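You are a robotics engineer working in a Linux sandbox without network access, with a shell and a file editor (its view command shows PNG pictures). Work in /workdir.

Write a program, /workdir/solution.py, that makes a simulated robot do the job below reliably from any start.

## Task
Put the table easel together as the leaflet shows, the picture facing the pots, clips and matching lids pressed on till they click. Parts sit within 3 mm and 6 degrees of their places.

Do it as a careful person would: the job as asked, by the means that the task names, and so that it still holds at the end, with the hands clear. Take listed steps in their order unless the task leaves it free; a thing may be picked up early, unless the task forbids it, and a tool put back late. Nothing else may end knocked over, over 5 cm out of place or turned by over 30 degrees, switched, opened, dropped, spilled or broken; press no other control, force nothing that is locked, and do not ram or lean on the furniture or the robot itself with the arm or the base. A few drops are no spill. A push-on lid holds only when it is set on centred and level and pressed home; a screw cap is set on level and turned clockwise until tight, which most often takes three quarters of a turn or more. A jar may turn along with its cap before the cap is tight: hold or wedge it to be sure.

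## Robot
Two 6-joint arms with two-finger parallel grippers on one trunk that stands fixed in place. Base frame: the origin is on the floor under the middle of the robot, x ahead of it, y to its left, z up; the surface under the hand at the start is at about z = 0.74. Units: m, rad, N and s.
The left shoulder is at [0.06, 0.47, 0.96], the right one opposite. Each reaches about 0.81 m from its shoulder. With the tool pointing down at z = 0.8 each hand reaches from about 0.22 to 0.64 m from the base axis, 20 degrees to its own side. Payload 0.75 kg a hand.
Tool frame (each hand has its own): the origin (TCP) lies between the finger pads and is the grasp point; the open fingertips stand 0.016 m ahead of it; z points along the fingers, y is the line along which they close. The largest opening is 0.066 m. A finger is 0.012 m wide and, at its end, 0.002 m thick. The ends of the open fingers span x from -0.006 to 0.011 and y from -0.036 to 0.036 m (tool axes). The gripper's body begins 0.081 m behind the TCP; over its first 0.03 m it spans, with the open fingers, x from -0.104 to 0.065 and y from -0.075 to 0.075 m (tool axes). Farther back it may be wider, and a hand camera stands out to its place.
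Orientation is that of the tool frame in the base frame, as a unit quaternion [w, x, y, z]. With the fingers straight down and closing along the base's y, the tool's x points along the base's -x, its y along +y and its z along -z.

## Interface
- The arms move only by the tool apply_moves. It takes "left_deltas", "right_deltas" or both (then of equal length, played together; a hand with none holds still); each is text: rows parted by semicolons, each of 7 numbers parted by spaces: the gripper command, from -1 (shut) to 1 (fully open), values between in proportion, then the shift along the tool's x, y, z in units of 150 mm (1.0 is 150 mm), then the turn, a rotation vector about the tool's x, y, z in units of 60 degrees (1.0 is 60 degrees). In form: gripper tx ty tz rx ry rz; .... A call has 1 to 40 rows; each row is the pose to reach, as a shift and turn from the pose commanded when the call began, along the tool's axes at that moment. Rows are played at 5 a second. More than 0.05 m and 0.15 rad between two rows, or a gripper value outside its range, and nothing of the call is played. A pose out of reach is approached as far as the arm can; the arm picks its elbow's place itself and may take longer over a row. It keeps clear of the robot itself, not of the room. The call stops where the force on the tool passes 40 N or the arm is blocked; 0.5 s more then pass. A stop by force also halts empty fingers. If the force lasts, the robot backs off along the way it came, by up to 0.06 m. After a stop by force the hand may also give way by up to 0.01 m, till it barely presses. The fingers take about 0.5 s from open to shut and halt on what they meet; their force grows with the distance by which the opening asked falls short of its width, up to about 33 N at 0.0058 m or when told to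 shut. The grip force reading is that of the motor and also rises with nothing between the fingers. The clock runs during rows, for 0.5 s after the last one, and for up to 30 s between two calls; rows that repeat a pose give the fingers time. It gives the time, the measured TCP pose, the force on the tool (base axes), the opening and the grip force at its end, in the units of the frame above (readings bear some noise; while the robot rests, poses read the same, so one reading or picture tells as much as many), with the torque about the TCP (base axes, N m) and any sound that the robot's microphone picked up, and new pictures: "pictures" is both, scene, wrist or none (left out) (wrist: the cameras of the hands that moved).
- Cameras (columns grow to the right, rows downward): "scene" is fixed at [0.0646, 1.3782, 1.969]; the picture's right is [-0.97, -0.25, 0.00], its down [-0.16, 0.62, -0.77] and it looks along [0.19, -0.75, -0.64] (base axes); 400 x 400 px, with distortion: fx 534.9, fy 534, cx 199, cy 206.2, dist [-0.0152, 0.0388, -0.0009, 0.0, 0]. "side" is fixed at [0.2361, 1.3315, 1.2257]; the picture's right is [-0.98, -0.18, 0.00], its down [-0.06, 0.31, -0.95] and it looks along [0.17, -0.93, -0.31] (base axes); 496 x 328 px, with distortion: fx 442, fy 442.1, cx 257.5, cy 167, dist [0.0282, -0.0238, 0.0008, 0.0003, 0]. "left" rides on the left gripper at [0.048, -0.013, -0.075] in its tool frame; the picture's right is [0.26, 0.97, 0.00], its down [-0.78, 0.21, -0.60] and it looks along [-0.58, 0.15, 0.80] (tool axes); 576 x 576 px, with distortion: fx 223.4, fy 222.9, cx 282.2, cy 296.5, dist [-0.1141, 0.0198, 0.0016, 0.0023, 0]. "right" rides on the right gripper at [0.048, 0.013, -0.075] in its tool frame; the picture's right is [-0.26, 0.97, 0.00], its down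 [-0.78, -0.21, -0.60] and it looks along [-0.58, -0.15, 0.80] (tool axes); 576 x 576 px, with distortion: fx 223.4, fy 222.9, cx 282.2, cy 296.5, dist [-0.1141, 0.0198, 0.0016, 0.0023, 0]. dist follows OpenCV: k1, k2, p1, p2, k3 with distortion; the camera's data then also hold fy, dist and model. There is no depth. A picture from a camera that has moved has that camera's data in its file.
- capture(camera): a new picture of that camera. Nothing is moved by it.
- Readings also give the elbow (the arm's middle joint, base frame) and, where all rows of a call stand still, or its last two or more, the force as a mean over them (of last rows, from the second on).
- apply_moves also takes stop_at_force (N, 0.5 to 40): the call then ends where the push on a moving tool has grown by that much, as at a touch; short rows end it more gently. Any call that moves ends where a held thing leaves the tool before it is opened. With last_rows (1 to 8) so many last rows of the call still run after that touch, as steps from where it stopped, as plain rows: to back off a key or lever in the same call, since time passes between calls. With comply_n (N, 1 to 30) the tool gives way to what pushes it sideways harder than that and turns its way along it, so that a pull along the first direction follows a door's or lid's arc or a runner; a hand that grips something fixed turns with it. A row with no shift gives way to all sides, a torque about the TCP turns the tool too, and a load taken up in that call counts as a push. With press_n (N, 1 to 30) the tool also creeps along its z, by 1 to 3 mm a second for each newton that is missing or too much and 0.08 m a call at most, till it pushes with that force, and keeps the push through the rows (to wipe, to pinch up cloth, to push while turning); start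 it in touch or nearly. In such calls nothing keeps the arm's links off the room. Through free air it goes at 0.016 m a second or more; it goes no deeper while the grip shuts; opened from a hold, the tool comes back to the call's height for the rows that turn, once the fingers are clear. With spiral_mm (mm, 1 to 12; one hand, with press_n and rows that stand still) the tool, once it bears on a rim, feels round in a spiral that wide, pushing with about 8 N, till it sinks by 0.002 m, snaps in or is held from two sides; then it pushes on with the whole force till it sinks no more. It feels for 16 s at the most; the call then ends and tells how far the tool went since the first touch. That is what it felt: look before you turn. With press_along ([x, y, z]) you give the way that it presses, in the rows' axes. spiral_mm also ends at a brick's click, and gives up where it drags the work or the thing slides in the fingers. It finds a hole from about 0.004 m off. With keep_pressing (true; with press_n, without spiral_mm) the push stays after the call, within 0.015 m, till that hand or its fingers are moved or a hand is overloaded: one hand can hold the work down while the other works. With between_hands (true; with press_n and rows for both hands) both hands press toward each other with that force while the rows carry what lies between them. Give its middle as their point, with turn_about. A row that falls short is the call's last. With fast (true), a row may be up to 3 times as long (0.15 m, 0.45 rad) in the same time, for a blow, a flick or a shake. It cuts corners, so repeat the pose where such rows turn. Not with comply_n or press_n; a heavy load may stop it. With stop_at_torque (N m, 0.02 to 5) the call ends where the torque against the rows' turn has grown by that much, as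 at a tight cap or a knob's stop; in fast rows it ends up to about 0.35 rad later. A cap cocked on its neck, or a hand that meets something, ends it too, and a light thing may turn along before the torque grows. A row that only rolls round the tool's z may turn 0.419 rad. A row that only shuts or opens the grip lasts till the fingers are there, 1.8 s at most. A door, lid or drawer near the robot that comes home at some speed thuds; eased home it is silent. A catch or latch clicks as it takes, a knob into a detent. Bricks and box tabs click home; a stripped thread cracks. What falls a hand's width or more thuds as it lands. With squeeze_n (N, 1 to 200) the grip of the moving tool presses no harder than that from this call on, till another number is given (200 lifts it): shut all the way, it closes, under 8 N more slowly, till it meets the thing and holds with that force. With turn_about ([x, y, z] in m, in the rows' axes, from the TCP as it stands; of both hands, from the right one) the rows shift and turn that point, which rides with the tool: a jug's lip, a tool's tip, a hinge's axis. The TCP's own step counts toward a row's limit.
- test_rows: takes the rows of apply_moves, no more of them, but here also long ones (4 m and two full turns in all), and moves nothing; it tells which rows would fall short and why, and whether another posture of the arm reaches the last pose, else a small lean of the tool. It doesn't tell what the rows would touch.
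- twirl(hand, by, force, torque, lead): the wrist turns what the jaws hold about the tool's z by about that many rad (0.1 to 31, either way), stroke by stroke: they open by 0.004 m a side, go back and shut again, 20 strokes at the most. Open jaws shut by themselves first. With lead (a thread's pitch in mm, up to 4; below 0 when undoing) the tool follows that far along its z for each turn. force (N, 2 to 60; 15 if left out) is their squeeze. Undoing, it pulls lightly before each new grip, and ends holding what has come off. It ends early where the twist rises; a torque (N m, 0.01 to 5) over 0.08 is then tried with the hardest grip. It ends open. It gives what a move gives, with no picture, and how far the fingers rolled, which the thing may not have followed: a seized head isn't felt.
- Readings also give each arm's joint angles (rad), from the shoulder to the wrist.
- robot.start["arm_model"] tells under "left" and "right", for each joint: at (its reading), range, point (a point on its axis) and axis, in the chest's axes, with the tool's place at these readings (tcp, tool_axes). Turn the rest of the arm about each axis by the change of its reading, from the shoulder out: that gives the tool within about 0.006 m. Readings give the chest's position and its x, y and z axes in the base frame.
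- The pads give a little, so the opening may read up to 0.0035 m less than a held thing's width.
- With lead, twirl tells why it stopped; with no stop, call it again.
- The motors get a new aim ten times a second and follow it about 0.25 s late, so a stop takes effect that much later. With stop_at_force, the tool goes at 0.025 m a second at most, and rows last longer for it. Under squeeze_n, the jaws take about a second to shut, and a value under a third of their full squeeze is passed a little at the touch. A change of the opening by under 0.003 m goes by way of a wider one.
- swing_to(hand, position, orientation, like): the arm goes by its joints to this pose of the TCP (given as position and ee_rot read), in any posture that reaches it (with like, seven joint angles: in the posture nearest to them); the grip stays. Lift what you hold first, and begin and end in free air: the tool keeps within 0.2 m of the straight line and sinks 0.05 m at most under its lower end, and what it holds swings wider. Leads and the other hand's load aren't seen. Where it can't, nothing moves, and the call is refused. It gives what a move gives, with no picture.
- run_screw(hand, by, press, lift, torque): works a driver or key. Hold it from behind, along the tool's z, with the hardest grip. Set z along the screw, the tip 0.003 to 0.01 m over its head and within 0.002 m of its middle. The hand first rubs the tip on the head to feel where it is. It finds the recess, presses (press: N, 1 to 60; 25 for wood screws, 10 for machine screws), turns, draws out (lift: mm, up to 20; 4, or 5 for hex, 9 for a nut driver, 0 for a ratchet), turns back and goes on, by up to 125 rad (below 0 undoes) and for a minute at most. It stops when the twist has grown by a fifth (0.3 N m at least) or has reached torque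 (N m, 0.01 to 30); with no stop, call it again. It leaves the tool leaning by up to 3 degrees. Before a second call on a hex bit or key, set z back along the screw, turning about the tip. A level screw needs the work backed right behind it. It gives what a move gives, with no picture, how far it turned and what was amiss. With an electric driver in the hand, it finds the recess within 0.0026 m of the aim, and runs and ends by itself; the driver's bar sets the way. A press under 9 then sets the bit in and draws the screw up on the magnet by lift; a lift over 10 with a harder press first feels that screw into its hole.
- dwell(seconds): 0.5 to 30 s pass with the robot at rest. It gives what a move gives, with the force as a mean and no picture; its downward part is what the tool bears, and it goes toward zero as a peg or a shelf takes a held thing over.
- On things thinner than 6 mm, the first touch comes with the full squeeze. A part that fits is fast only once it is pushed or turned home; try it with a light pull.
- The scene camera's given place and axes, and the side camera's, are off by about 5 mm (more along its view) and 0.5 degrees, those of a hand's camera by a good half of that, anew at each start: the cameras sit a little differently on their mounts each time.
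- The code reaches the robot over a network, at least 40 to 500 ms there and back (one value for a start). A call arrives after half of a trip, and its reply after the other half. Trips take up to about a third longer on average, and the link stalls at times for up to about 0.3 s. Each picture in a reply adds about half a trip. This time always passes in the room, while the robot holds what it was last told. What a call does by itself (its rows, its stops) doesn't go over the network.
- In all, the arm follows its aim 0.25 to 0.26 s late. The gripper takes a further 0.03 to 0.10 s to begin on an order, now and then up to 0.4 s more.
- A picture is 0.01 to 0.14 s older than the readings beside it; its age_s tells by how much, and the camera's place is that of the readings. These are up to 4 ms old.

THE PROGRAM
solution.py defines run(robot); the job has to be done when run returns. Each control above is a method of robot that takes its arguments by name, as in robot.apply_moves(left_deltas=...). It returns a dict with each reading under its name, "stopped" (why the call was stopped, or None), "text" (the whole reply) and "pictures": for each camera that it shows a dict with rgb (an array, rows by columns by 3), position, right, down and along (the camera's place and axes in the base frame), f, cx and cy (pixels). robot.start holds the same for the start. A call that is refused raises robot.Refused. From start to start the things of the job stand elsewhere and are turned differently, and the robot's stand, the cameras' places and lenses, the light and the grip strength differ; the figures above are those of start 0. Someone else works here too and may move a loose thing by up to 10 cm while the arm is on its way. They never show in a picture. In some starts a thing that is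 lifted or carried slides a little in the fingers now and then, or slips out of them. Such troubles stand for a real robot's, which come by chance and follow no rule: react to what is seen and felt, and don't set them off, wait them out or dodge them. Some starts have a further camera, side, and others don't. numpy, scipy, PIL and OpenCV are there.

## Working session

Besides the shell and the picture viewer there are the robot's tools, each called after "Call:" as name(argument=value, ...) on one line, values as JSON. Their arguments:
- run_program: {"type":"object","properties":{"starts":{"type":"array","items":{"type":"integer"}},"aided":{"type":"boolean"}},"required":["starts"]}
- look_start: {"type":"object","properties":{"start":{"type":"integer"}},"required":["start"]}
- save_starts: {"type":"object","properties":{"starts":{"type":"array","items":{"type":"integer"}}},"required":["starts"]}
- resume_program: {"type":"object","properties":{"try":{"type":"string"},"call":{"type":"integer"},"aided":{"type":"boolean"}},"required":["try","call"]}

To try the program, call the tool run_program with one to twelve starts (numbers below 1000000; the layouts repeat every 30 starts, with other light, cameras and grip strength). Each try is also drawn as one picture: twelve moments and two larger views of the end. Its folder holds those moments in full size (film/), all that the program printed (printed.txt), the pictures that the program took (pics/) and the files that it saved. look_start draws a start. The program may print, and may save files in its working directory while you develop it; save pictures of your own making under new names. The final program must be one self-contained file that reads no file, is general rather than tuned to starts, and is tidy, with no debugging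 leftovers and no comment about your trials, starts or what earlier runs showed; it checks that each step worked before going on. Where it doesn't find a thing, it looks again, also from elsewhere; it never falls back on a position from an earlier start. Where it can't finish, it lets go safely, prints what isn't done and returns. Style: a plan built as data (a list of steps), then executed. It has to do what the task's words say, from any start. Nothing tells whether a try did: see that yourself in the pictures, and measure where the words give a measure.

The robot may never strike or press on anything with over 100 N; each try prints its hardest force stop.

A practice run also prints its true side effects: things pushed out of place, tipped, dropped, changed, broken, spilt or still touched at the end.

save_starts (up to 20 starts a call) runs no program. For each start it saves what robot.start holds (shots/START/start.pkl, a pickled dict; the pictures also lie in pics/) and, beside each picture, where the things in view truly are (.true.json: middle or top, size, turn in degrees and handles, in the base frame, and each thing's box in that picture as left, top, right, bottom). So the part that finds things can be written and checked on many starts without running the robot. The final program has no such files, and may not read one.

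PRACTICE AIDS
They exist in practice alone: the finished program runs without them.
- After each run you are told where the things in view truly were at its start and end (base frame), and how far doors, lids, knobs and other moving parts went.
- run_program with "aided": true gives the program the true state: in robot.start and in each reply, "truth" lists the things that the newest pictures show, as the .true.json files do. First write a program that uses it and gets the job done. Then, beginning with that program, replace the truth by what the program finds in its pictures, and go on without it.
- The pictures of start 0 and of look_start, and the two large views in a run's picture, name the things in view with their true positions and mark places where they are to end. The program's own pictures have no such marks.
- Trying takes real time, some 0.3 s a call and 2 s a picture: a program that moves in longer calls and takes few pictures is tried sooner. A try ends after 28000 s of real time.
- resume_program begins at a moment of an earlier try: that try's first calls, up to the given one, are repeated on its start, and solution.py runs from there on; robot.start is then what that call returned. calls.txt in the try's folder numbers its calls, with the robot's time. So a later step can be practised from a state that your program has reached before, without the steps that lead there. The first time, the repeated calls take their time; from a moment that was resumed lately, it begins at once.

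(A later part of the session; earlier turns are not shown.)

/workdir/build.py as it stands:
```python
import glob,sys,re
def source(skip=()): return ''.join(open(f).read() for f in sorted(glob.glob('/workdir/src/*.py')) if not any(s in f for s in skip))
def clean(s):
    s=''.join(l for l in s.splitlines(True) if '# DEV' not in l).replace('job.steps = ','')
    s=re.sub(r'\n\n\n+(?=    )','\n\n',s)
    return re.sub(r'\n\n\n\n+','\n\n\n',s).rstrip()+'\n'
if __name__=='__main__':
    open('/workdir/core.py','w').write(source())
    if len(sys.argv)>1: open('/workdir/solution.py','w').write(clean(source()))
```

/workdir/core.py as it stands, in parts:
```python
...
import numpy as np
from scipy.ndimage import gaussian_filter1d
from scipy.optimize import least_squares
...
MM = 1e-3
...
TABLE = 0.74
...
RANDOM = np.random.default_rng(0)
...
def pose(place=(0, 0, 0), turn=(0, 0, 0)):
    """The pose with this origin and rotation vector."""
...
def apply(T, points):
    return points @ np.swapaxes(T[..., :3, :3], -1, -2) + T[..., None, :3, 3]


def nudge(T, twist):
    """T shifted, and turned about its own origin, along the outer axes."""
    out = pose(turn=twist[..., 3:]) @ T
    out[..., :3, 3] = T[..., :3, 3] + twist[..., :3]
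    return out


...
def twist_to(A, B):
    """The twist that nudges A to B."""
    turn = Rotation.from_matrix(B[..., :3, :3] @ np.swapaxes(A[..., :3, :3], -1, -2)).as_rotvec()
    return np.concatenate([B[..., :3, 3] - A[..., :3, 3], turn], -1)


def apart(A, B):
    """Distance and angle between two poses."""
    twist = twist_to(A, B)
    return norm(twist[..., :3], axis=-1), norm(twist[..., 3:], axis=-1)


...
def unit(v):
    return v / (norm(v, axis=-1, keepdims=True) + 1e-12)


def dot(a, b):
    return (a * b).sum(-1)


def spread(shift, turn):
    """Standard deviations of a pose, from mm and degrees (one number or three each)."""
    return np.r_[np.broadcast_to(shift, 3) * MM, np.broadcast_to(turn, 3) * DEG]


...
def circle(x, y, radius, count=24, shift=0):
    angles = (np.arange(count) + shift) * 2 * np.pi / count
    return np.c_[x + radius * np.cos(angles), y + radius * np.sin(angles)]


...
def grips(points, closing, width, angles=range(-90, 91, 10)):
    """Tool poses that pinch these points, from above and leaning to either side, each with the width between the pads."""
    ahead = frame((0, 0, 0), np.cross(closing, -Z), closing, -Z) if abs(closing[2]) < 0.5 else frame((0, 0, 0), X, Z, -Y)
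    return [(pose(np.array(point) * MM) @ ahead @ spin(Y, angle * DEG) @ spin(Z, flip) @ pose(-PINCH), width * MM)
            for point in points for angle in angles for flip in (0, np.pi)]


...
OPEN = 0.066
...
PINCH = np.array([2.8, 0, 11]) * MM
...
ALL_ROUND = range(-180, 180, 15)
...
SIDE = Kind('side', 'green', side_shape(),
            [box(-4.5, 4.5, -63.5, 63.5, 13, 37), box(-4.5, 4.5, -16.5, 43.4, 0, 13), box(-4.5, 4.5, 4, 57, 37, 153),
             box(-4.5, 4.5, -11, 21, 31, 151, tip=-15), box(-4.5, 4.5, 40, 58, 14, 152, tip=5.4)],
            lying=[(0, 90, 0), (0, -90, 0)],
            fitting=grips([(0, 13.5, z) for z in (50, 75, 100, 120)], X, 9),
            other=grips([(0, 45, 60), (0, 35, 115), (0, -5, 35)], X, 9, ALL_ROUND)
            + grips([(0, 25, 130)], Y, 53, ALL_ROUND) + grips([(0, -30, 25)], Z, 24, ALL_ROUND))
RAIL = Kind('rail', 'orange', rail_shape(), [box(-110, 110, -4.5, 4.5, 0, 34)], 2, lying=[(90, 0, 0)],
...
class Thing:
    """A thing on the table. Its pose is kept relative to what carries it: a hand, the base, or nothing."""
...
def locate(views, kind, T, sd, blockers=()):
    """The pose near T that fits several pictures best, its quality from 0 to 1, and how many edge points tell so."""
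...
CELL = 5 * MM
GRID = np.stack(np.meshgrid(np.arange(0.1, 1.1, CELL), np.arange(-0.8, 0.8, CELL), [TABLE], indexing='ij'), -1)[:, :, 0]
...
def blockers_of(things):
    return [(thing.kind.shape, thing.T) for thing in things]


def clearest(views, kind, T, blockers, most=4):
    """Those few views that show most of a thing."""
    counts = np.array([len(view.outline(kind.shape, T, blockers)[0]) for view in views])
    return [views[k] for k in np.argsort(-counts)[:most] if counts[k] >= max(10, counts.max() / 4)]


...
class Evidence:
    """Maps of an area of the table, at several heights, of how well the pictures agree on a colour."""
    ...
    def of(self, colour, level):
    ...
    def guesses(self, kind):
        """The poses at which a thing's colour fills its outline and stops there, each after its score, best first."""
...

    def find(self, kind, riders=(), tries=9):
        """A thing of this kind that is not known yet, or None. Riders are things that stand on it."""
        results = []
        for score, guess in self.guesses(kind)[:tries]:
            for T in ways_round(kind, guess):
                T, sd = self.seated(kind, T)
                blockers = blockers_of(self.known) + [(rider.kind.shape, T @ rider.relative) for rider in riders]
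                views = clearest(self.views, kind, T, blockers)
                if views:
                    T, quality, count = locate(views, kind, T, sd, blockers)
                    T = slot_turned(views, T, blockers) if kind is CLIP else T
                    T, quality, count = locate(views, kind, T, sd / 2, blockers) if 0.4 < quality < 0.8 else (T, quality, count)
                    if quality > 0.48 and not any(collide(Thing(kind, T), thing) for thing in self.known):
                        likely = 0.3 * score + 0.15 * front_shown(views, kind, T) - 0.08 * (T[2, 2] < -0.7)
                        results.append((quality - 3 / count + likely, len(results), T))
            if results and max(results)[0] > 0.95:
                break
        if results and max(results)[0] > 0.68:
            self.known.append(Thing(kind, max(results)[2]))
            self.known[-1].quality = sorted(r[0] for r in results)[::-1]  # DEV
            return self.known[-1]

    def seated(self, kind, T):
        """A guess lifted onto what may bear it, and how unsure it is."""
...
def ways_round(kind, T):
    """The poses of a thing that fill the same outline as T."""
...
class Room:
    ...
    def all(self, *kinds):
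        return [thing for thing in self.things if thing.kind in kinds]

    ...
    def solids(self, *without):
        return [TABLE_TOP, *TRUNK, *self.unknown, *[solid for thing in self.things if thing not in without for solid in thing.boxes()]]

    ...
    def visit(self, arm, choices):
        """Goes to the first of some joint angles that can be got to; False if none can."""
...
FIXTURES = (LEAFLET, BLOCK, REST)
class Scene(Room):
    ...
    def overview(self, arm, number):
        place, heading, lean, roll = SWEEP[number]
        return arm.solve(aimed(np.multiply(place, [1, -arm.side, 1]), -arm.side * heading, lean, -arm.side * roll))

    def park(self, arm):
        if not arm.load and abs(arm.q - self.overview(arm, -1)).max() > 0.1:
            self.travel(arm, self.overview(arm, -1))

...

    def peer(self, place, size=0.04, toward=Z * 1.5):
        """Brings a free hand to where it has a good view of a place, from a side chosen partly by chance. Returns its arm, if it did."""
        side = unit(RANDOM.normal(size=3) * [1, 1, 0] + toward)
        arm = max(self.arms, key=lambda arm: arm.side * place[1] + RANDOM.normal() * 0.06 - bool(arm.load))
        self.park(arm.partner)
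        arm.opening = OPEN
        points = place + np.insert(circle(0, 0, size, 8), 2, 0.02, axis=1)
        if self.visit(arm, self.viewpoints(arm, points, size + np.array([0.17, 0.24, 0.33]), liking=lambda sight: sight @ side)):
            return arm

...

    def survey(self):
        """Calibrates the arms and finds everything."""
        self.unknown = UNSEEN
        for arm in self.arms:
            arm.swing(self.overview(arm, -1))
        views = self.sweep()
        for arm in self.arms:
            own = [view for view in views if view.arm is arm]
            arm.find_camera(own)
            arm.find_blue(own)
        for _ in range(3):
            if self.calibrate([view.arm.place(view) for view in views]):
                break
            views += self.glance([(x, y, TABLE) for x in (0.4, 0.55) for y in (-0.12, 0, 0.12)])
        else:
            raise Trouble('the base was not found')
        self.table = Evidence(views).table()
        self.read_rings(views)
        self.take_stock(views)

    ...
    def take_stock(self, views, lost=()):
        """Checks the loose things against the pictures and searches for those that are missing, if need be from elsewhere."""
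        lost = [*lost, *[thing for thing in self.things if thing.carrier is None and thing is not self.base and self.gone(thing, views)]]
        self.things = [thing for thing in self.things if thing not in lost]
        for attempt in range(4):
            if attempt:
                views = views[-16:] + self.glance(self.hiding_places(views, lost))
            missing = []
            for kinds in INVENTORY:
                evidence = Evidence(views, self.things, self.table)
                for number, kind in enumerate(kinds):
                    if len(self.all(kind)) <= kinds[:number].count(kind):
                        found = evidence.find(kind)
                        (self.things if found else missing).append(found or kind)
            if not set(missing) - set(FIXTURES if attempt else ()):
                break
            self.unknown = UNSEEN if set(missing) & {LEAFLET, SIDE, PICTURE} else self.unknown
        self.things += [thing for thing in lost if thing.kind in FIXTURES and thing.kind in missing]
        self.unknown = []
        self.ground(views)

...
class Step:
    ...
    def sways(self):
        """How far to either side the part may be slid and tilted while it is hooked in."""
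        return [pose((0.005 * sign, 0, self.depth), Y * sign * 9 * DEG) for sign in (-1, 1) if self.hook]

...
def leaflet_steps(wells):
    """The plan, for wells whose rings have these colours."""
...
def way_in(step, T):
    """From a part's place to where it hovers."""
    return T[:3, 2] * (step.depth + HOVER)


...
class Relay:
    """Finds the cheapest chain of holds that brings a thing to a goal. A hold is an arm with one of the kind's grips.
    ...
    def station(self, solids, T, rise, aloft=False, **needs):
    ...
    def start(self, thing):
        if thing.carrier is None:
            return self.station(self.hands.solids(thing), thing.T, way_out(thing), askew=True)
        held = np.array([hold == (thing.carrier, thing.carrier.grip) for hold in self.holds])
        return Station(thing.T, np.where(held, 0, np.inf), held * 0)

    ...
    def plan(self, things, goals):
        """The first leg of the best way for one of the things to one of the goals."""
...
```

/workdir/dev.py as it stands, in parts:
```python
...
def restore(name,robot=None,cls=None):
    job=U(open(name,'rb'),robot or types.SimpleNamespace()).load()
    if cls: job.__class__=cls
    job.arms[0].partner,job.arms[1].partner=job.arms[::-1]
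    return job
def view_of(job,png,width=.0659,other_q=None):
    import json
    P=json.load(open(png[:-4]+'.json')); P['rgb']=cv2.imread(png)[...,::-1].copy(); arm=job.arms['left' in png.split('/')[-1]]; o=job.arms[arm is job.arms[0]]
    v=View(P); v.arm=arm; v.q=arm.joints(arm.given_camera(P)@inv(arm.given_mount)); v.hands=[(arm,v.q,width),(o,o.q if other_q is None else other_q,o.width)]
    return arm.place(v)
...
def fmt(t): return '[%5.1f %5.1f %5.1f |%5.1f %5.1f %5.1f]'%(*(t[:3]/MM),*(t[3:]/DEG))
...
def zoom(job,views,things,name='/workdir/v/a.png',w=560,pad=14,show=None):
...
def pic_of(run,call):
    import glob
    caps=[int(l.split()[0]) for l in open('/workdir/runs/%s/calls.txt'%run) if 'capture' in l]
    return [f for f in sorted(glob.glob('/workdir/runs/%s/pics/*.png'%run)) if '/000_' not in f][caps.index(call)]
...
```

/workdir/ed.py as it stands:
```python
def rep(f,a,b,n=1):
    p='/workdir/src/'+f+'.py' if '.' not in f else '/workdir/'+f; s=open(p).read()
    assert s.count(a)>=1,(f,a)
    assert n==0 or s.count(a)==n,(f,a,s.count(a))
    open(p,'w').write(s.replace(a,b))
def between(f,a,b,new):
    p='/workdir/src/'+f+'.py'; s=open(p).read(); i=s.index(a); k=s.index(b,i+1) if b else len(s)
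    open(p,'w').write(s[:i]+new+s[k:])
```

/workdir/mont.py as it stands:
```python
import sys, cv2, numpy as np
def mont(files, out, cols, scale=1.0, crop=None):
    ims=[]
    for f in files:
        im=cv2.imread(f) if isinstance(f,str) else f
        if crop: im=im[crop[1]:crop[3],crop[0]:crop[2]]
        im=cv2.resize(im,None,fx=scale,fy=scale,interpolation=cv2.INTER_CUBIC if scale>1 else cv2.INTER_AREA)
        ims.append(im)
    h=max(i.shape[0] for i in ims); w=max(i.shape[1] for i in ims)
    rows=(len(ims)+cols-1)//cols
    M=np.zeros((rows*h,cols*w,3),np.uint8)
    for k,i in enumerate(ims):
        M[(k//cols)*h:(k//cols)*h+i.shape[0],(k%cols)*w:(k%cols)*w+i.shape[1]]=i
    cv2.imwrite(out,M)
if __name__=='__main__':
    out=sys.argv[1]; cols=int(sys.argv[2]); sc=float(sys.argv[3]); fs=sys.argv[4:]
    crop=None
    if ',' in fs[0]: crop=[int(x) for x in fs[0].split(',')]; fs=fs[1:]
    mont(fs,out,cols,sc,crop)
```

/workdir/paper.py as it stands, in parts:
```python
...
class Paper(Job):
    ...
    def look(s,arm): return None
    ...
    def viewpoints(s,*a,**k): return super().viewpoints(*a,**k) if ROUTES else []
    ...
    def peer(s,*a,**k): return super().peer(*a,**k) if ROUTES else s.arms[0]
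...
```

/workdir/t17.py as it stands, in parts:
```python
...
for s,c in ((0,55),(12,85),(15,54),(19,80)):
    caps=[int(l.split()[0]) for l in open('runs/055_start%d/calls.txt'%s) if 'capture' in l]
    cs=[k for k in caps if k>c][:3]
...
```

View /workdir/v/a.png

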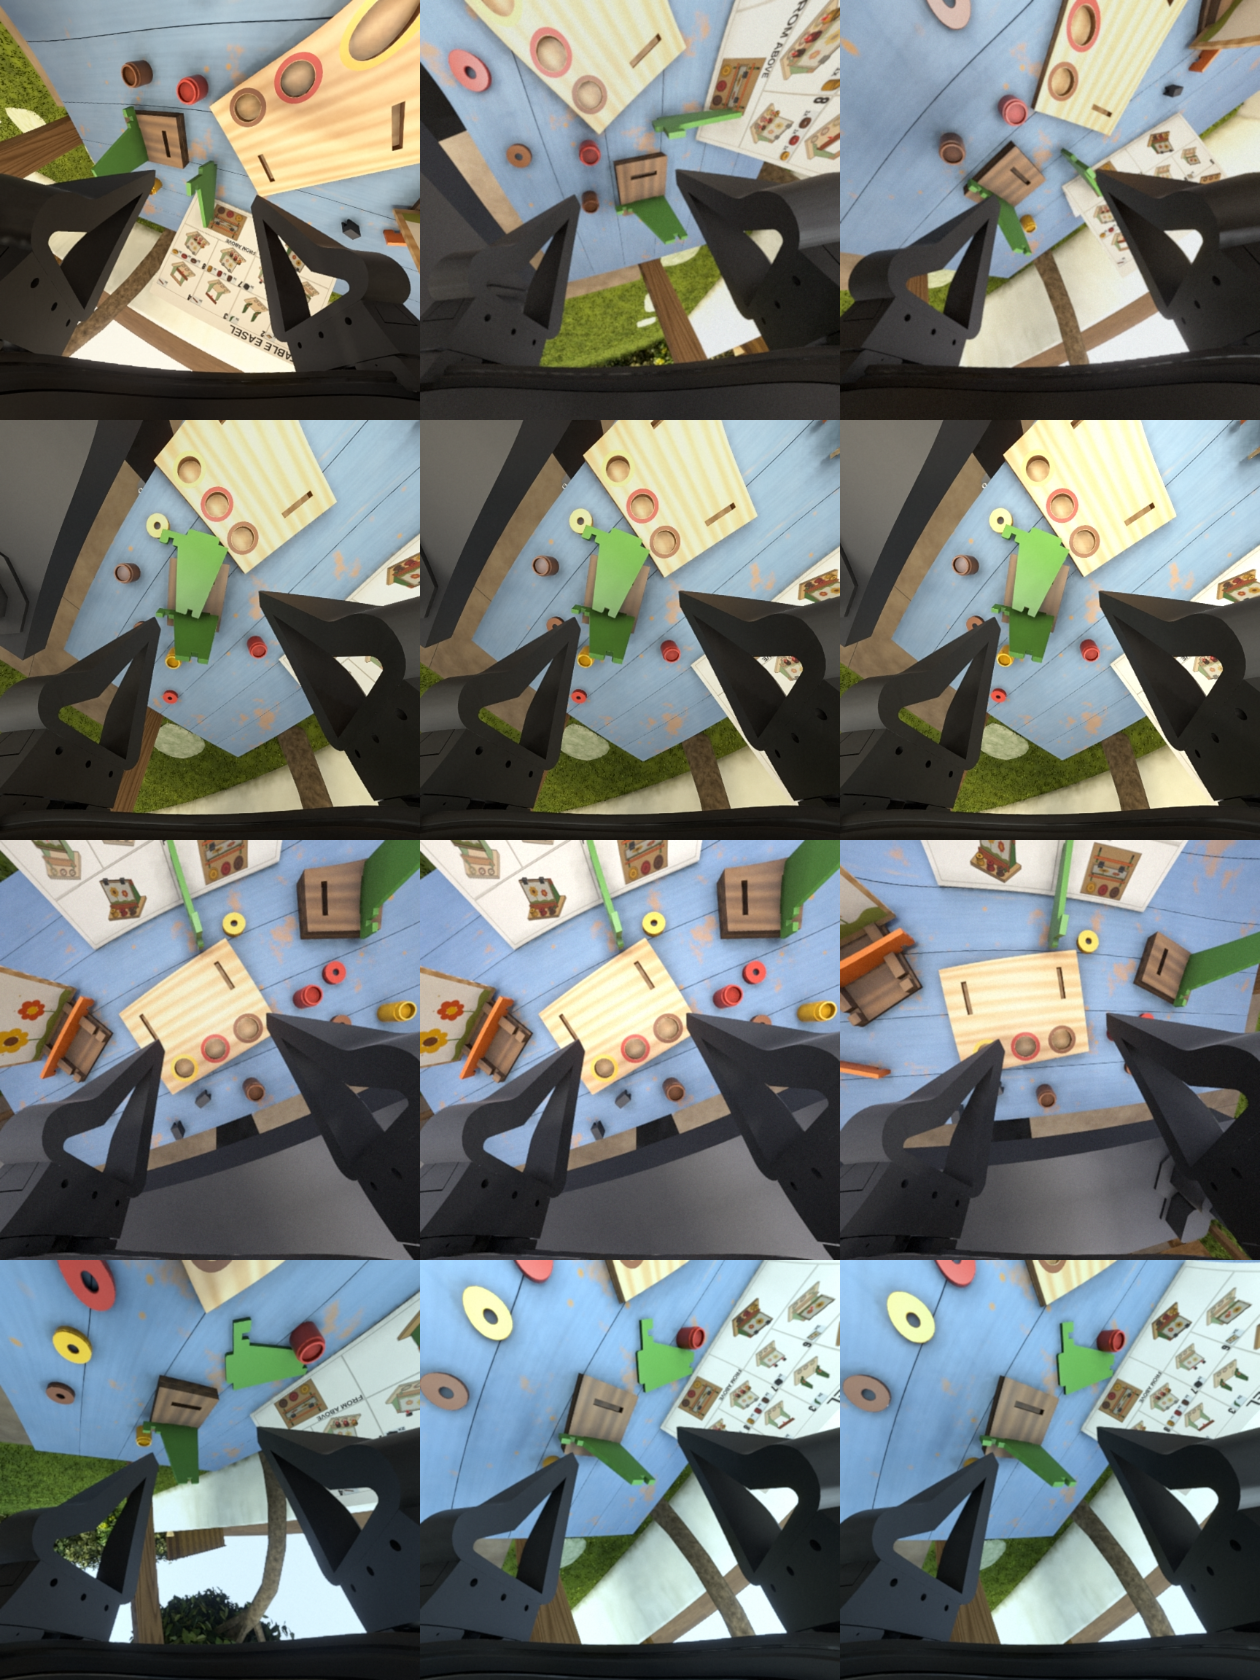

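```bash
cd /workdir && export OMP_NUM_THREADS=1 OPENBLAS_NUM_THREADS=1; cat ed.py; for s in 0 12 15; do grep -n 'capture' runs/055_start$s/calls.txt | awk '{print $1}' | cut -d: -f2 | awk -v a=$(ls runs/055_start$s | grep trouble | head -1 | cut -d_ -f2) '$1>a+0 && $1<a+50' | tr '\n' ' '; echo; done; ls runs/055_start0 | grep ck_ | head; cat runs/055_start0/pics/$(ls runs/055_start0/pics | grep json | sed -n 30p)
```

```text
def rep(f,a,b,n=1):
    p='/workdir/src/'+f+'.py' if '.' not in f else '/workdir/'+f; s=open(p).read()
    assert s.count(a)>=1,(f,a)
    assert n==0 or s.count(a)==n,(f,a,s.count(a))
    open(p,'w').write(s.replace(a,b))
def between(f,a,b,new):
    p='/workdir/src/'+f+'.py'; s=open(p).read(); i=s.index(a); k=s.index(b,i+1) if b else len(s)
    open(p,'w').write(s[:i]+new+s[k:])
59 62 64 66 68 71 73 75 78 80 82 84 87 90 92 94 97 99 101 103 
88 90 92 94 96 98 101 103 105 107 112 115 116 121 122 127 128 131 
57 59 61 63 65 70 73 74 79 80 85 86 88 94 96 98 100 102 
ck_034_survey.pkl
ck_055_trouble.pkl
ck_110_hover.pkl
ck_124_left_side.pkl
ck_124_trouble.pkl
ck_133_trouble.pkl
ck_152_hover.pkl
ck_176_right_side.pkl
ck_188_hover.pkl
ck_209_top_rail.pkl
{"position": [0.5799, -0.2781, 1.059], "right": [0.4275, -0.7551, -0.497], "down": [-0.6217, -0.6447, 0.4447], "along": [-0.6563, 0.1189, -0.7451], "f": 223.4, "cx": 282.2, "cy": 296.5, "fy": 222.9, "dist": [-0.1141, 0.0198, 0.0016, 0.0023, 0], "model": "radial", "age_s": 0.045}
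```

```bash
cd /workdir && export OMP_NUM_THREADS=1 OPENBLAS_NUM_THREADS=1; cat > t18.py <<'E'
from dev import *
import sys,time,glob
from scipy.ndimage import map_coordinates
def tumbled(self, kind, count=1200):
    shape = kind.shape
    volume = np.dstack([self.of(kind.colour, level) for level in np.arange(0.004, 1.6 * shape.radius, 2 * CELL)])
    chosen = np.argsort(shape.ranks / shape.lengths + ~shape.convex * 1e6)[:90]
    outward = (shape.normals + shape.others)[chosen]
    probes = np.vstack([shape.points[chosen] - outward * 0.003, shape.points[chosen] + outward * 0.008]) - shape.middle
    def scores(poses):
        points = apply(poses, probes)
        cells = (points - GRID[0, 0] - Z * 0.004) / CELL / [1, 1, 2]
        inside, around = np.split(map_coordinates(volume, np.moveaxis(cells, -1, 0), order=1, mode='nearest'), 2, 1)
        return (inside - 0.7 * around).mean(1) - 20 * np.maximum(TABLE - points[:, :90, 2].min(1), 0)
    odds = volume.ravel().astype(float) ** 6
    i, j, k = np.unravel_index(RANDOM.choice(len(odds), count, p=odds / odds.sum()), volume.shape)
    poses = pose(GRID[i, j] + np.outer(k * 2 * CELL + 0.004, Z), Rotation.random(count, RANDOM).as_rotvec())
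    best = scores(poses)
    for size in np.geomspace(1, 0.08, 60):
        tried = nudge(poses, RANDOM.normal(size=(len(poses), 6)) * spread(0.2 * shape.radius / MM, 20) * size)
        merits = scores(tried)
        poses, best = np.where((merits > best)[:, None, None], tried, poses), np.maximum(merits, best)
        keep = np.argsort(-best)[:max(30, int(0.95 * len(poses)))]
        poses, best = poses[keep], best[keep]
    found = []
    for score, T in zip(best, poses):
        if all(np.add(*np.multiply(apart(T, other), [100, 3])) > 1.5 for _, other in found): found.append((score, T))
    return [(score, T @ pose(-shape.middle)) for score, T in found]
ims=[]
for s,c,calls in ((0,55,[59,62,64,66,68,71,73,75]),(12,85,[88,90,92,94,96,98,101,103]),(15,54,[57,59,61,63,65])):
  for n in (3,len(calls)):
    j=restore(glob.glob('runs/055_start%d/ck_%03d_t*'%(s,c))[0],cls=Job)
    j.things=[t for t in j.things if t.carrier not in j.arms]
    for a in j.arms: a.trim=np.eye(4); a.load=None; a.q=j.overview(a,-1)
    V=[view_of(j,pic_of('055_start%d'%s,k)) for k in calls[:n]]
    E=Evidence(V,j.things,j.table); t=time.time(); G=tumbled(E,SIDE); print(s,n,'%.1fs'%(time.time()-t),len(G))
    R=[]
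    for sc,T in G[:6]:
        B=blockers_of(j.things); vs=clearest(V,SIDE,T,B)
        if not vs: continue
        T2,q,cnt=locate(vs,SIDE,T,spread(6,5),B); T2,q2,cnt=locate(vs,SIDE,T2,spread(3,2.5),B); R.append((q2,len(R),T2))
        print('   %.2f'%sc,T[:3,3].round(3),T[2,:3].round(2),'q %.2f %.2f'%(q,q2),cnt,fmt(twist_to(T,T2)))
    th=Thing(SIDE,max(R)[2]); j.things.append(th); zoom(j,V[:1]+V[-1:],[th],name='v/b.png',w=380,show=[th]); ims.append(cv2.imread('v/b.png'))
from mont import mont
mont(ims,'v/a.png',2)
E
python3 t18.py
```

```text
0 3 3.4s 39
   0.53 [ 0.612 -0.078  0.79 ] [-0.17 -0.49  0.85] q 0.36 0.35 214 [  1.5   4.0  -1.8 | -0.6  -2.5  -0.1]
   0.49 [ 0.533 -0.074  0.855] [ 0.21 -0.91 -0.36] q 0.33 0.37 203 [ -1.4   0.2   4.6 | -0.9  -2.0   2.1]
   0.49 [ 0.531 -0.075  0.871] [ 0.22 -0.93 -0.29] q 0.33 0.33 206 [ -4.4   0.9  -0.6 | -1.9  -0.1   0.8]
   0.48 [ 0.534 -0.074  0.845] [-0.23  0.84 -0.48] q 0.35 0.35 214 [ -1.1  -6.9   2.9 |  1.4   2.5   3.5]
   0.48 [ 0.615 -0.081  0.761] [-0.19 -0.45  0.87] q 0.45 0.43 213 [ -3.8   2.6   4.8 |  4.1   6.1   2.9]
   0.47 [ 0.599 -0.079  0.8  ] [-0.26 -0.44  0.86] q 0.36 0.32 211 [ -0.2   6.1  -3.3 |  3.4  -1.1  -2.5]
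0 8 4.3s 35
   0.52 [ 0.529 -0.092  0.801] [-0.01 -0.99  0.16] q 0.89 0.90 390 [ -2.9   3.2  -3.5 | -1.4  -6.8  -3.4]
   0.47 [ 0.532 -0.089  0.844] [-0.09 -0.97 -0.22] q 0.35 0.30 374 [ -2.2   0.3  -2.2 |  0.9  -3.6  -0.0]
   0.46 [ 0.516 -0.094  0.819] [-0.05 -1.    0.03] q 0.90 0.89 390 [ 10.1   5.0 -22.0 | -3.1 -14.4  -1.7]
   0.45 [ 0.533 -0.071  0.862] [ 0.18 -0.95 -0.24] q 0.24 0.23 441 [ -7.7  -5.8  -6.7 |  7.1   3.9  -3.6]
   0.45 [ 0.527 -0.08   0.804] [-0.15  0.98 -0.11] q 0.34 0.34 379 [ -2.3   0.1  -4.9 |  6.5   1.3  -0.6]
   0.45 [ 0.613 -0.074  0.765] [ 0.08 -0.49  0.87] q 0.23 0.23 417 [ -2.4  -3.3   2.4 | -5.5   1.1   2.9]
12 3 3.3s 42
   0.67 [ 0.356 -0.134  0.75 ] [-0.43  0.03  0.9 ] q 0.48 0.48 377 [ -3.8   2.5  -4.0 |  8.0   6.3  -2.2]
   0.64 [ 0.356 -0.132  0.758] [-0.72  0.05  0.7 ] q 0.81 0.85 401 [ -4.9   5.6   2.1 | 20.6   9.2   0.4]
   0.60 [ 0.423 -0.185  0.781] [0.01 0.03 1.  ] q 0.36 0.41 248 [  5.9   4.9  -1.6 |  0.2  -2.4   7.7]
   0.60 [ 0.401 -0.135  0.877] [ 0.1  -0.87 -0.49] q 0.29 0.29 222 [ -7.7  -3.3  -1.5 |  0.7  -7.1   2.5]
   0.59 [ 0.41  -0.196  0.906] [-0.35  0.17 -0.92] q 0.27 0.28 377 [ -3.2  -2.3  -5.8 |  1.1  -3.6   5.4]
   0.59 [ 0.423 -0.193  0.884] [ 0.49  0.21 -0.85] q 0.29 0.27 360 [ -5.8  -0.7   0.9 | -2.9   2.5 -11.9]
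12 8 4.5s 35
   0.74 [ 0.351 -0.127  0.757] [-0.93  0.12  0.34] q 0.90 0.90 498 [ -0.6   0.9   5.4 |  4.1   7.1  -1.4]
   0.67 [ 0.353 -0.128  0.76 ] [-0.87  0.04  0.5 ] q 0.88 0.90 495 [ -2.4   2.0   2.3 | 14.9   6.4  -0.2]
   0.57 [ 0.378 -0.204  0.782] [ 0.13 -0.13  0.98] q 0.19 0.21 495 [ -5.7  -0.0  -1.5 |  4.9   2.6   4.9]
   0.57 [ 0.367 -0.11   0.763] [ 0.98 -0.01  0.21] q 0.50 0.50 450 [  8.0   2.2   1.2 | -4.0   2.8  -4.4]
   0.54 [ 0.348 -0.13   0.774] [-0.88 -0.31  0.36] q 0.90 0.90 499 [  2.3   3.8 -12.2 | 16.0 -15.0   0.0]
   0.52 [ 0.404 -0.187  0.78 ] [ 0.17 -0.01  0.99] q 0.18 0.20 486 [  4.7   6.3   2.5 | -2.0  -0.1  -7.7]
15 3 2.9s 43
   0.73 [ 0.654 -0.144  0.756] [-0.06 -0.37  0.93] q 0.52 0.54 172 [  1.5   4.2   1.4 |  1.6   0.8   0.7]
   0.65 [ 0.568 -0.122  0.919] [ 0.07 -0.56 -0.83] q 0.59 0.58 174 [  1.3  -2.0 -16.4 |  3.3   4.1   1.8]
   0.63 [ 0.572 -0.123  0.878] [-0.08  0.48 -0.88] q 0.50 0.49 219 [ -0.4  -1.7  -5.5 |  0.5   3.4   0.3]
   0.62 [ 0.578 -0.123  0.918] [-0.07  0.04 -1.  ] q 0.50 0.52 168 [  8.1  -1.6  -5.1 |  1.2  -7.1  -1.3]
   0.61 [ 0.6   -0.124  0.907] [-0.11  0.02 -0.99] q 0.54 0.67 234 [  1.6  -4.1  -2.7 |  4.7   2.4  -2.0]
   0.58 [ 0.641 -0.141  0.801] [-0.09 -0.74  0.67] q 0.43 0.40 280 [  0.0  -3.8 -11.0 | -3.1  -6.4  -0.2]
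15 5 3.8s 46
   0.69 [ 0.565 -0.123  0.86 ] [ 0.11 -0.95 -0.28] q 0.50 0.52 179 [ -0.7  -1.7   6.4 |  3.8   5.6   0.5]
   0.67 [ 0.57  -0.124  0.867] [ 0.05 -0.85 -0.52] q 0.62 0.57 200 [  2.6  -0.7  -1.2 | -0.4   4.5   2.0]
   0.64 [ 0.572 -0.124  0.915] [-0.05  0.09 -0.99] q 0.57 0.57 181 [  8.0  -1.4 -10.7 |  0.2  -5.5   1.0]
   0.64 [ 0.693 -0.147  0.783] [-0.08 -0.76  0.64] q 0.58 0.61 194 [ -2.2  -2.8   6.3 | -1.6  -8.6  -0.6]
   0.64 [ 0.546 -0.12   0.936] [ 0.06 -0.74 -0.66] q 0.46 0.47 231 [  5.1   2.4  -8.4 |  0.3   0.4  -0.7]
   0.60 [ 0.618 -0.138  0.799] [0.07 0.77 0.64] q 0.45 0.45 176 [ 15.7  -4.9  -3.3 | -3.2  -4.8   3.4]
```

View /workdir/v/a.png

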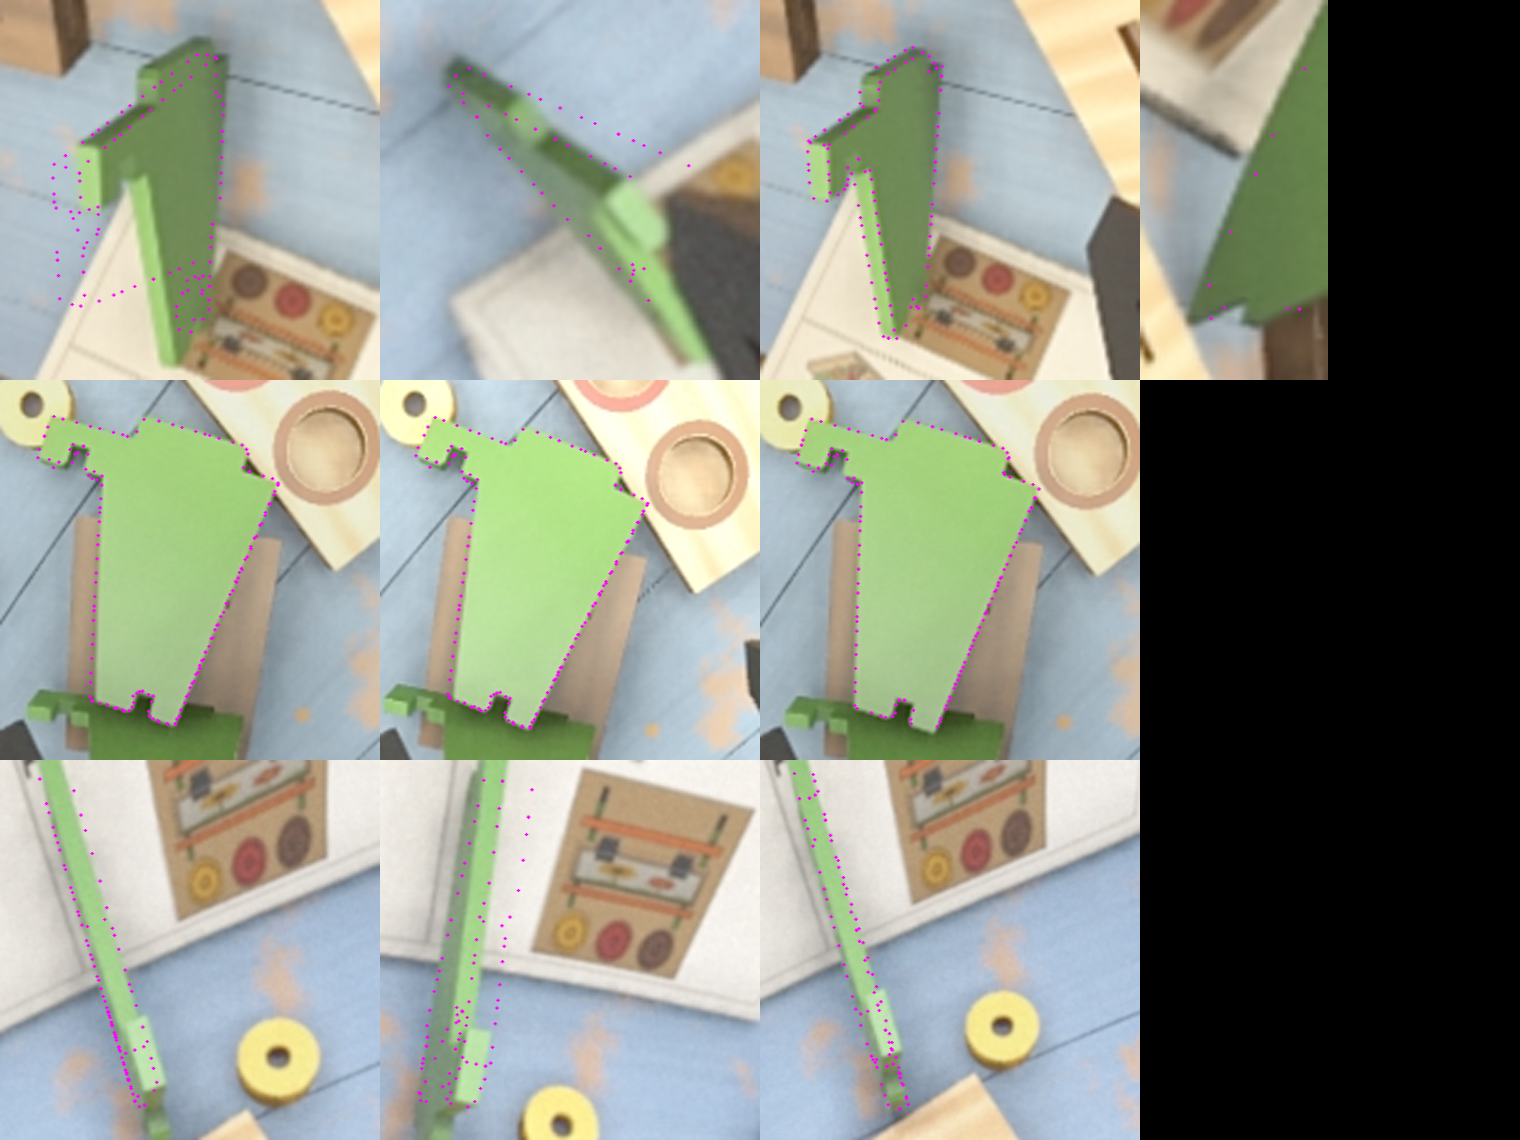

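```bash
cd /workdir && export OMP_NUM_THREADS=1 OPENBLAS_NUM_THREADS=1; pgrep -f paper.py | wc -l; grep -h '#####' pl/*.txt | wc -l; grep -h '#####' pl/*.txt | grep -v '\[\]' | cut -c1-100; grep -c '^the \|^no ' pl/*.txt | grep -v ':0'; cp -r src src_057; cat > e.py <<'E'
from ed import *
rep('a_pose','import gaussian_filter1d','import gaussian_filter1d, map_coordinates')
rep('f_seek','''    def find(self, kind, riders=(), tries=9):
        """A thing of this kind that is not known yet, or None. Riders are things that stand on it."""
        results = []
        for score, guess in self.guesses(kind)[:tries]:
            for T in ways_round(kind, guess):
                T, sd = self.seated(kind, T)
''','''    def tumbles(self, kind, count=1200):
        """Like `guesses`, for a thing that may lean on others in any way: poses drawn by chance are varied, and the best are kept."""
        shape, origin, cell = kind.shape, GRID[0, 0] + Z * 0.004, np.array([CELL, CELL, 2 * CELL])
        volume = np.dstack([self.of(kind.colour, level) for level in np.arange(0.004, 0.04 + 1.3 * shape.radius, cell[2])])
        edges = np.argsort(np.where(shape.convex, shape.ranks / shape.lengths, np.inf))[:90]
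        probes = shape.points[edges] - shape.middle + np.multiply.outer([-0.003, 0.008], (shape.normals + shape.others)[edges])

        def score(poses):
            points = apply(poses[:, None], probes)
            filled = map_coordinates(volume, np.moveaxis((points - origin) / cell, -1, 0), order=1, mode='nearest').mean(2)
            return filled @ [1, -0.7] - 20 * (TABLE - points[:, 0, :, 2].min(1)).clip(0)

        odds = volume.ravel().astype(float) ** 6 + 1e-12
        cells = np.transpose(np.unravel_index(RANDOM.choice(len(odds), count, p=odds / odds.sum()), volume.shape))
        poses, scores = pose(origin + cells * cell, Rotation.random(count, RANDOM).as_rotvec()), np.full(count, -np.inf)
        for size in np.geomspace(1, 0.08, 60):
            varied = nudge(poses, RANDOM.normal(size=(len(poses), 6)) * spread(0.2 * shape.radius / MM, 20) * size)
            both = np.array([scores, score(varied)])
            keep = np.argsort(-both.max(0))[:int(0.95 * len(poses))]
            poses, scores = np.array([poses, varied])[both.argmax(0)[keep], keep], both.max(0)[keep]
        found = []
        for value, T in zip(scores, poses @ pose(-shape.middle)):
            if all(np.dot(apart(T, other), [100, 3]) > 1.5 for _, other in found):
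                found.append((value, T))
        return found

    def candidates(self, kind, fallen):
        """Groups of poses that are worth fitting: how likely each group is, and its poses with how unsure they are."""
        for score, T in self.guesses(kind)[:9]:
            yield score, [self.seated(kind, way) for way in ways_round(kind, T)]
        for score, T in self.tumbles(kind)[:9] if fallen else ():
            yield score - 1, [(T, spread(6, min(0.5 / kind.shape.radius, 12)))]

    def find(self, kind, riders=(), fallen=False):
        """A thing of this kind that is not known yet, or None. Riders are things that stand on it."""
        results = []
        for score, poses in self.candidates(kind, fallen):
            for T, sd in poses:
''')
rep('i_scene','found = evidence.find(kind)','found = evidence.find(kind, fallen=bool(lost) and kind not in FIXTURES)')
between('i_scene','    def peer(self','    def survey(','''    def peer(self, place, size=0.04, toward=Z * 1.5, earlier=()):
        """Brings a free hand to where it has a good view of a place, and returns its arm if it did.

        The side from which it looks is chosen partly by chance, and unlike that of some earlier views."""
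        side = unit(RANDOM.normal(size=3) * [1, 1, 0] + toward)
        liking = lambda sight: sight @ side - sum(np.exp(12 * (sight @ unit(view.T[:3, 3] - place) - 1)) for view in earlier)
        arm = max(self.arms, key=lambda arm: arm.side * place[1] + RANDOM.normal() * 0.06 - bool(arm.load))
        self.park(arm.partner)
        arm.opening = OPEN
        points = place + np.insert(circle(0, 0, size, 8), 2, 0.02, axis=1)
        if self.visit(arm, self.viewpoints(arm, points, size + np.array([0.17, 0.24, 0.33]), liking=liking)):
            return arm

    def glance(self, places, size=0.04):
        views = []
        for place in places:
            arm = self.peer(place, size, earlier=views)
            views += [self.look(arm)] if arm else []
        return views

''')
rep('d_parts','''+ grips([(0, 25, 130)], Y, 53, ALL_ROUND) + grips([(0, -30, 25)], Z, 24, ALL_ROUND))''',
'''+ grips([(x, 25.8, 136) for x in (-2.5, 2.5)], Y, 53, ALL_ROUND) + grips([(x, -56, 25) for x in (-2.5, 2.5)], Z, 24, ALL_ROUND))''')
E
python3 e.py; grep -n "tries" src/*; sed -n 1,12p /dev/null; python3 - <<'E'
import sys; sys.path.insert(0,'/workdir')
import build
open('/workdir/core2.py','w').write(build.source())
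E
cat > t18.py <<'E'
import sys,core2; sys.modules['core']=core2
from dev import *
import time,glob
for s,c,calls in ((0,55,[59,62,64,66,68,71,73,75]),(12,85,[88,90,92,94,96,98,101,103]),(15,54,[57,59,61,63,65]),(19,80,None)):
    caps=[int(l.split()[0]) for l in open('runs/055_start%d/calls.txt'%s) if 'capture' in l]; calls=calls or [k for k in caps if k>c][:3]
    j=restore(glob.glob('runs/055_start%d/ck_%03d_t*'%(s,c))[0],cls=Job)
    j.things=[t for t in j.things if t.carrier not in j.arms]
    for a in j.arms: a.trim=np.eye(4); a.load=None; a.q=j.overview(a,-1)
    V=[view_of(j,pic_of('055_start%d'%s,k)) for k in calls]
    E=Evidence(V,j.things,j.table); t=time.time(); th=E.find(SIDE,fallen=True); print(s,'%.1fs'%(time.time()-t),th and (th.T[:3,3].round(3),th.T[2,:3].round(2),np.round(th.quality,2)))
    if th:
        j.things.append(th); R=Relay(j,SIDE); st=R.start(th); print('  holds',(st.costs<np.inf).sum(),st.costs.min())
        step=leaflet_steps(j.wells)[0]; T=j.base.T@step.entry; goal=R.station(j.solids(th),T,way_in(step,T),sways=step.sways()); goal.costs+=np.where(np.tile(SIDE.fitting,2),0,np.inf)
        try: l=R.plan([th],[goal]); print('  ',l.arm.name,apply(SIDE.grips[l.grip],PINCH[None])[0].round(3),l.last,l.taker)
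        except Stuck as e: print(e)
E
python3 t18.py
```

```text
5
76
##### 157 not done ['lower rail', 'picture', 'left clip', 'right clip', 'yellow pot', 'red pot', 'br
##### 160 not done ['right side', 'top rail', 'lower rail', 'picture', 'left clip', 'right clip', 'y
##### 170 not done ['red pot', 'brown pot', 'yellow lid', 'red lid', 'brown lid'] 42s
pl/157.txt:9
pl/160.txt:9
pl/170.txt:9
src/d_parts.py:21:        self.symmetries = spin(Z, np.arange(turns) * 2 * np.pi / turns)
src/d_parts.py:25:                  for angle, z, gape in tilts for sign in (-1, 1) for turn in self.symmetries]
src/d_parts.py:26:        self.variants = np.array([*self.symmetries, *[T for T, _ in tilted]])
src/f_seek.py:113:            turns = 1 if lying else len(kind.symmetries)
src/h_room.py:192:        count = len(kind.variants if askew else kind.symmetries)
src/h_room.py:196:        merits[len(kind.symmetries):, kind.widths[grips] > 0.01] = -1
src/j_plan.py:27:        homes = self.place @ self.kind.symmetries
src/j_plan.py:155:            tools = (step.entry @ kind.symmetries[::1 + kind.round])[:, None] @ kind.grips[kind.fitting]
src/k_relay.py:34:            q = np.hstack([arm.solve((T @ self.kind.symmetries)[:, None] @ self.kind.grips) for arm in self.hands.arms])
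src/k_relay.py:93:                T = station.T @ self.kind.symmetries[station.variants[hold]]
0 12.4s (array([ 0.526, -0.089,  0.797]), array([ 0.04, -0.96,  0.27]), array([0.77, 0.75]))
  holds 34 0.07468121435643692
   right [ 0.    -0.005  0.035] False (56, np.int64(0))
12 13.3s (array([ 0.35 , -0.126,  0.762]), array([-0.97,  0.04,  0.23]), array([0.77, 0.76, 0.38, 0.35]))
  holds 26 0.35180102801673796
   right [-0.003 -0.056  0.025] False (8, np.int64(0))
15 11.6s (array([ 0.634, -0.143,  0.75 ]), array([ 0.07, -0.09,  0.99]), array([0.79, 0.77, 0.72, 0.71, 0.51, 0.46, 0.42, 0.38, 0.37, 0.3 ]))
  holds 45 0.07468121435643692
   right [0.    0.014 0.05 ] True None
19 9.5s None
```

```bash
cd /workdir && export OMP_NUM_THREADS=1 OPENBLAS_NUM_THREADS=1; for n in 160 170; do grep -v 'width\|left \[' pl/$n.txt | cut -c1-150 | awk '/no hand/{n++} n<4' | tail -22; done; python3 lay.py 160 stuck/160.pkl 170 stuck/170.pkl
```

```text
===== 160
  base [0.52 0.11] -87 -> [0.42 0.05] -7 ['red pot', 'red lid']
  leg red lid [0.36 0.05 0.74] right [0. 0. 8.] lean 5 variant 16 [ 0.46 -0.22  0.74] True None
  base [0.52 0.11] -87 -> [ 0.42 -0.01] -7 ['yellow pot']
  leg yellow pot [ 0.44 -0.13  0.74] right [ 0.  0. 18.] lean 0 variant 21 [ 0.59 -0.36  0.74] True None
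  slide left True 17 of 17
  base [ 0.42 -0.01] -7 -> [ 0.42 -0.01] -7 []
left side
  leg side [ 0.69 -0.15  0.76] right [ 0. 14. 75.] lean 60 variant 0 [0.34 0.03 0.75] True None
right side
no hand can bring the side there
right side
no hand can bring the side there
  base [ 0.42 -0.01] -7 -> [ 0.4  -0.05] 93 ['brown pot']
  leg brown pot [ 0.35 -0.16  0.74] right [ 0.  0. 18.] lean 0 variant 22 [ 0.35 -0.3   0.74] True None
  slide right True 21 of 21
  base [ 0.4  -0.05] 93 -> [ 0.4  -0.05] 93 []
right side
no hand can bring the side there
  base [ 0.4  -0.05] 93 -> [ 0.4  -0.05] 93 []
right side
  base [0.45 0.09] 168 -> [0.45 0.11] -72 []
  slide left True 25 of 25
  base [0.45 0.11] -72 -> [0.45 0.11] -72 []
left side
right side
  leg side [ 0.4  -0.2   0.76] right [ 0. 14. 50.] lean 50 variant 0 [0.5  0.03 0.75] True None
top rail
lower rail
picture
left clip
right clip
yellow pot
  leg yellow pot [ 0.28 -0.23  0.74] right [ 0.  0. 32.] lean 48 variant 5 [0.36 0.16 0.75] True None
red pot
no hand can bring the red pot there
red pot
no hand can bring the red pot there
  base [0.45 0.11] -72 -> [0.45 0.11] -72 []
red pot
no hand can bring the red pot there
  base [0.45 0.11] -72 -> [0.45 0.11] -72 []
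red pot
```

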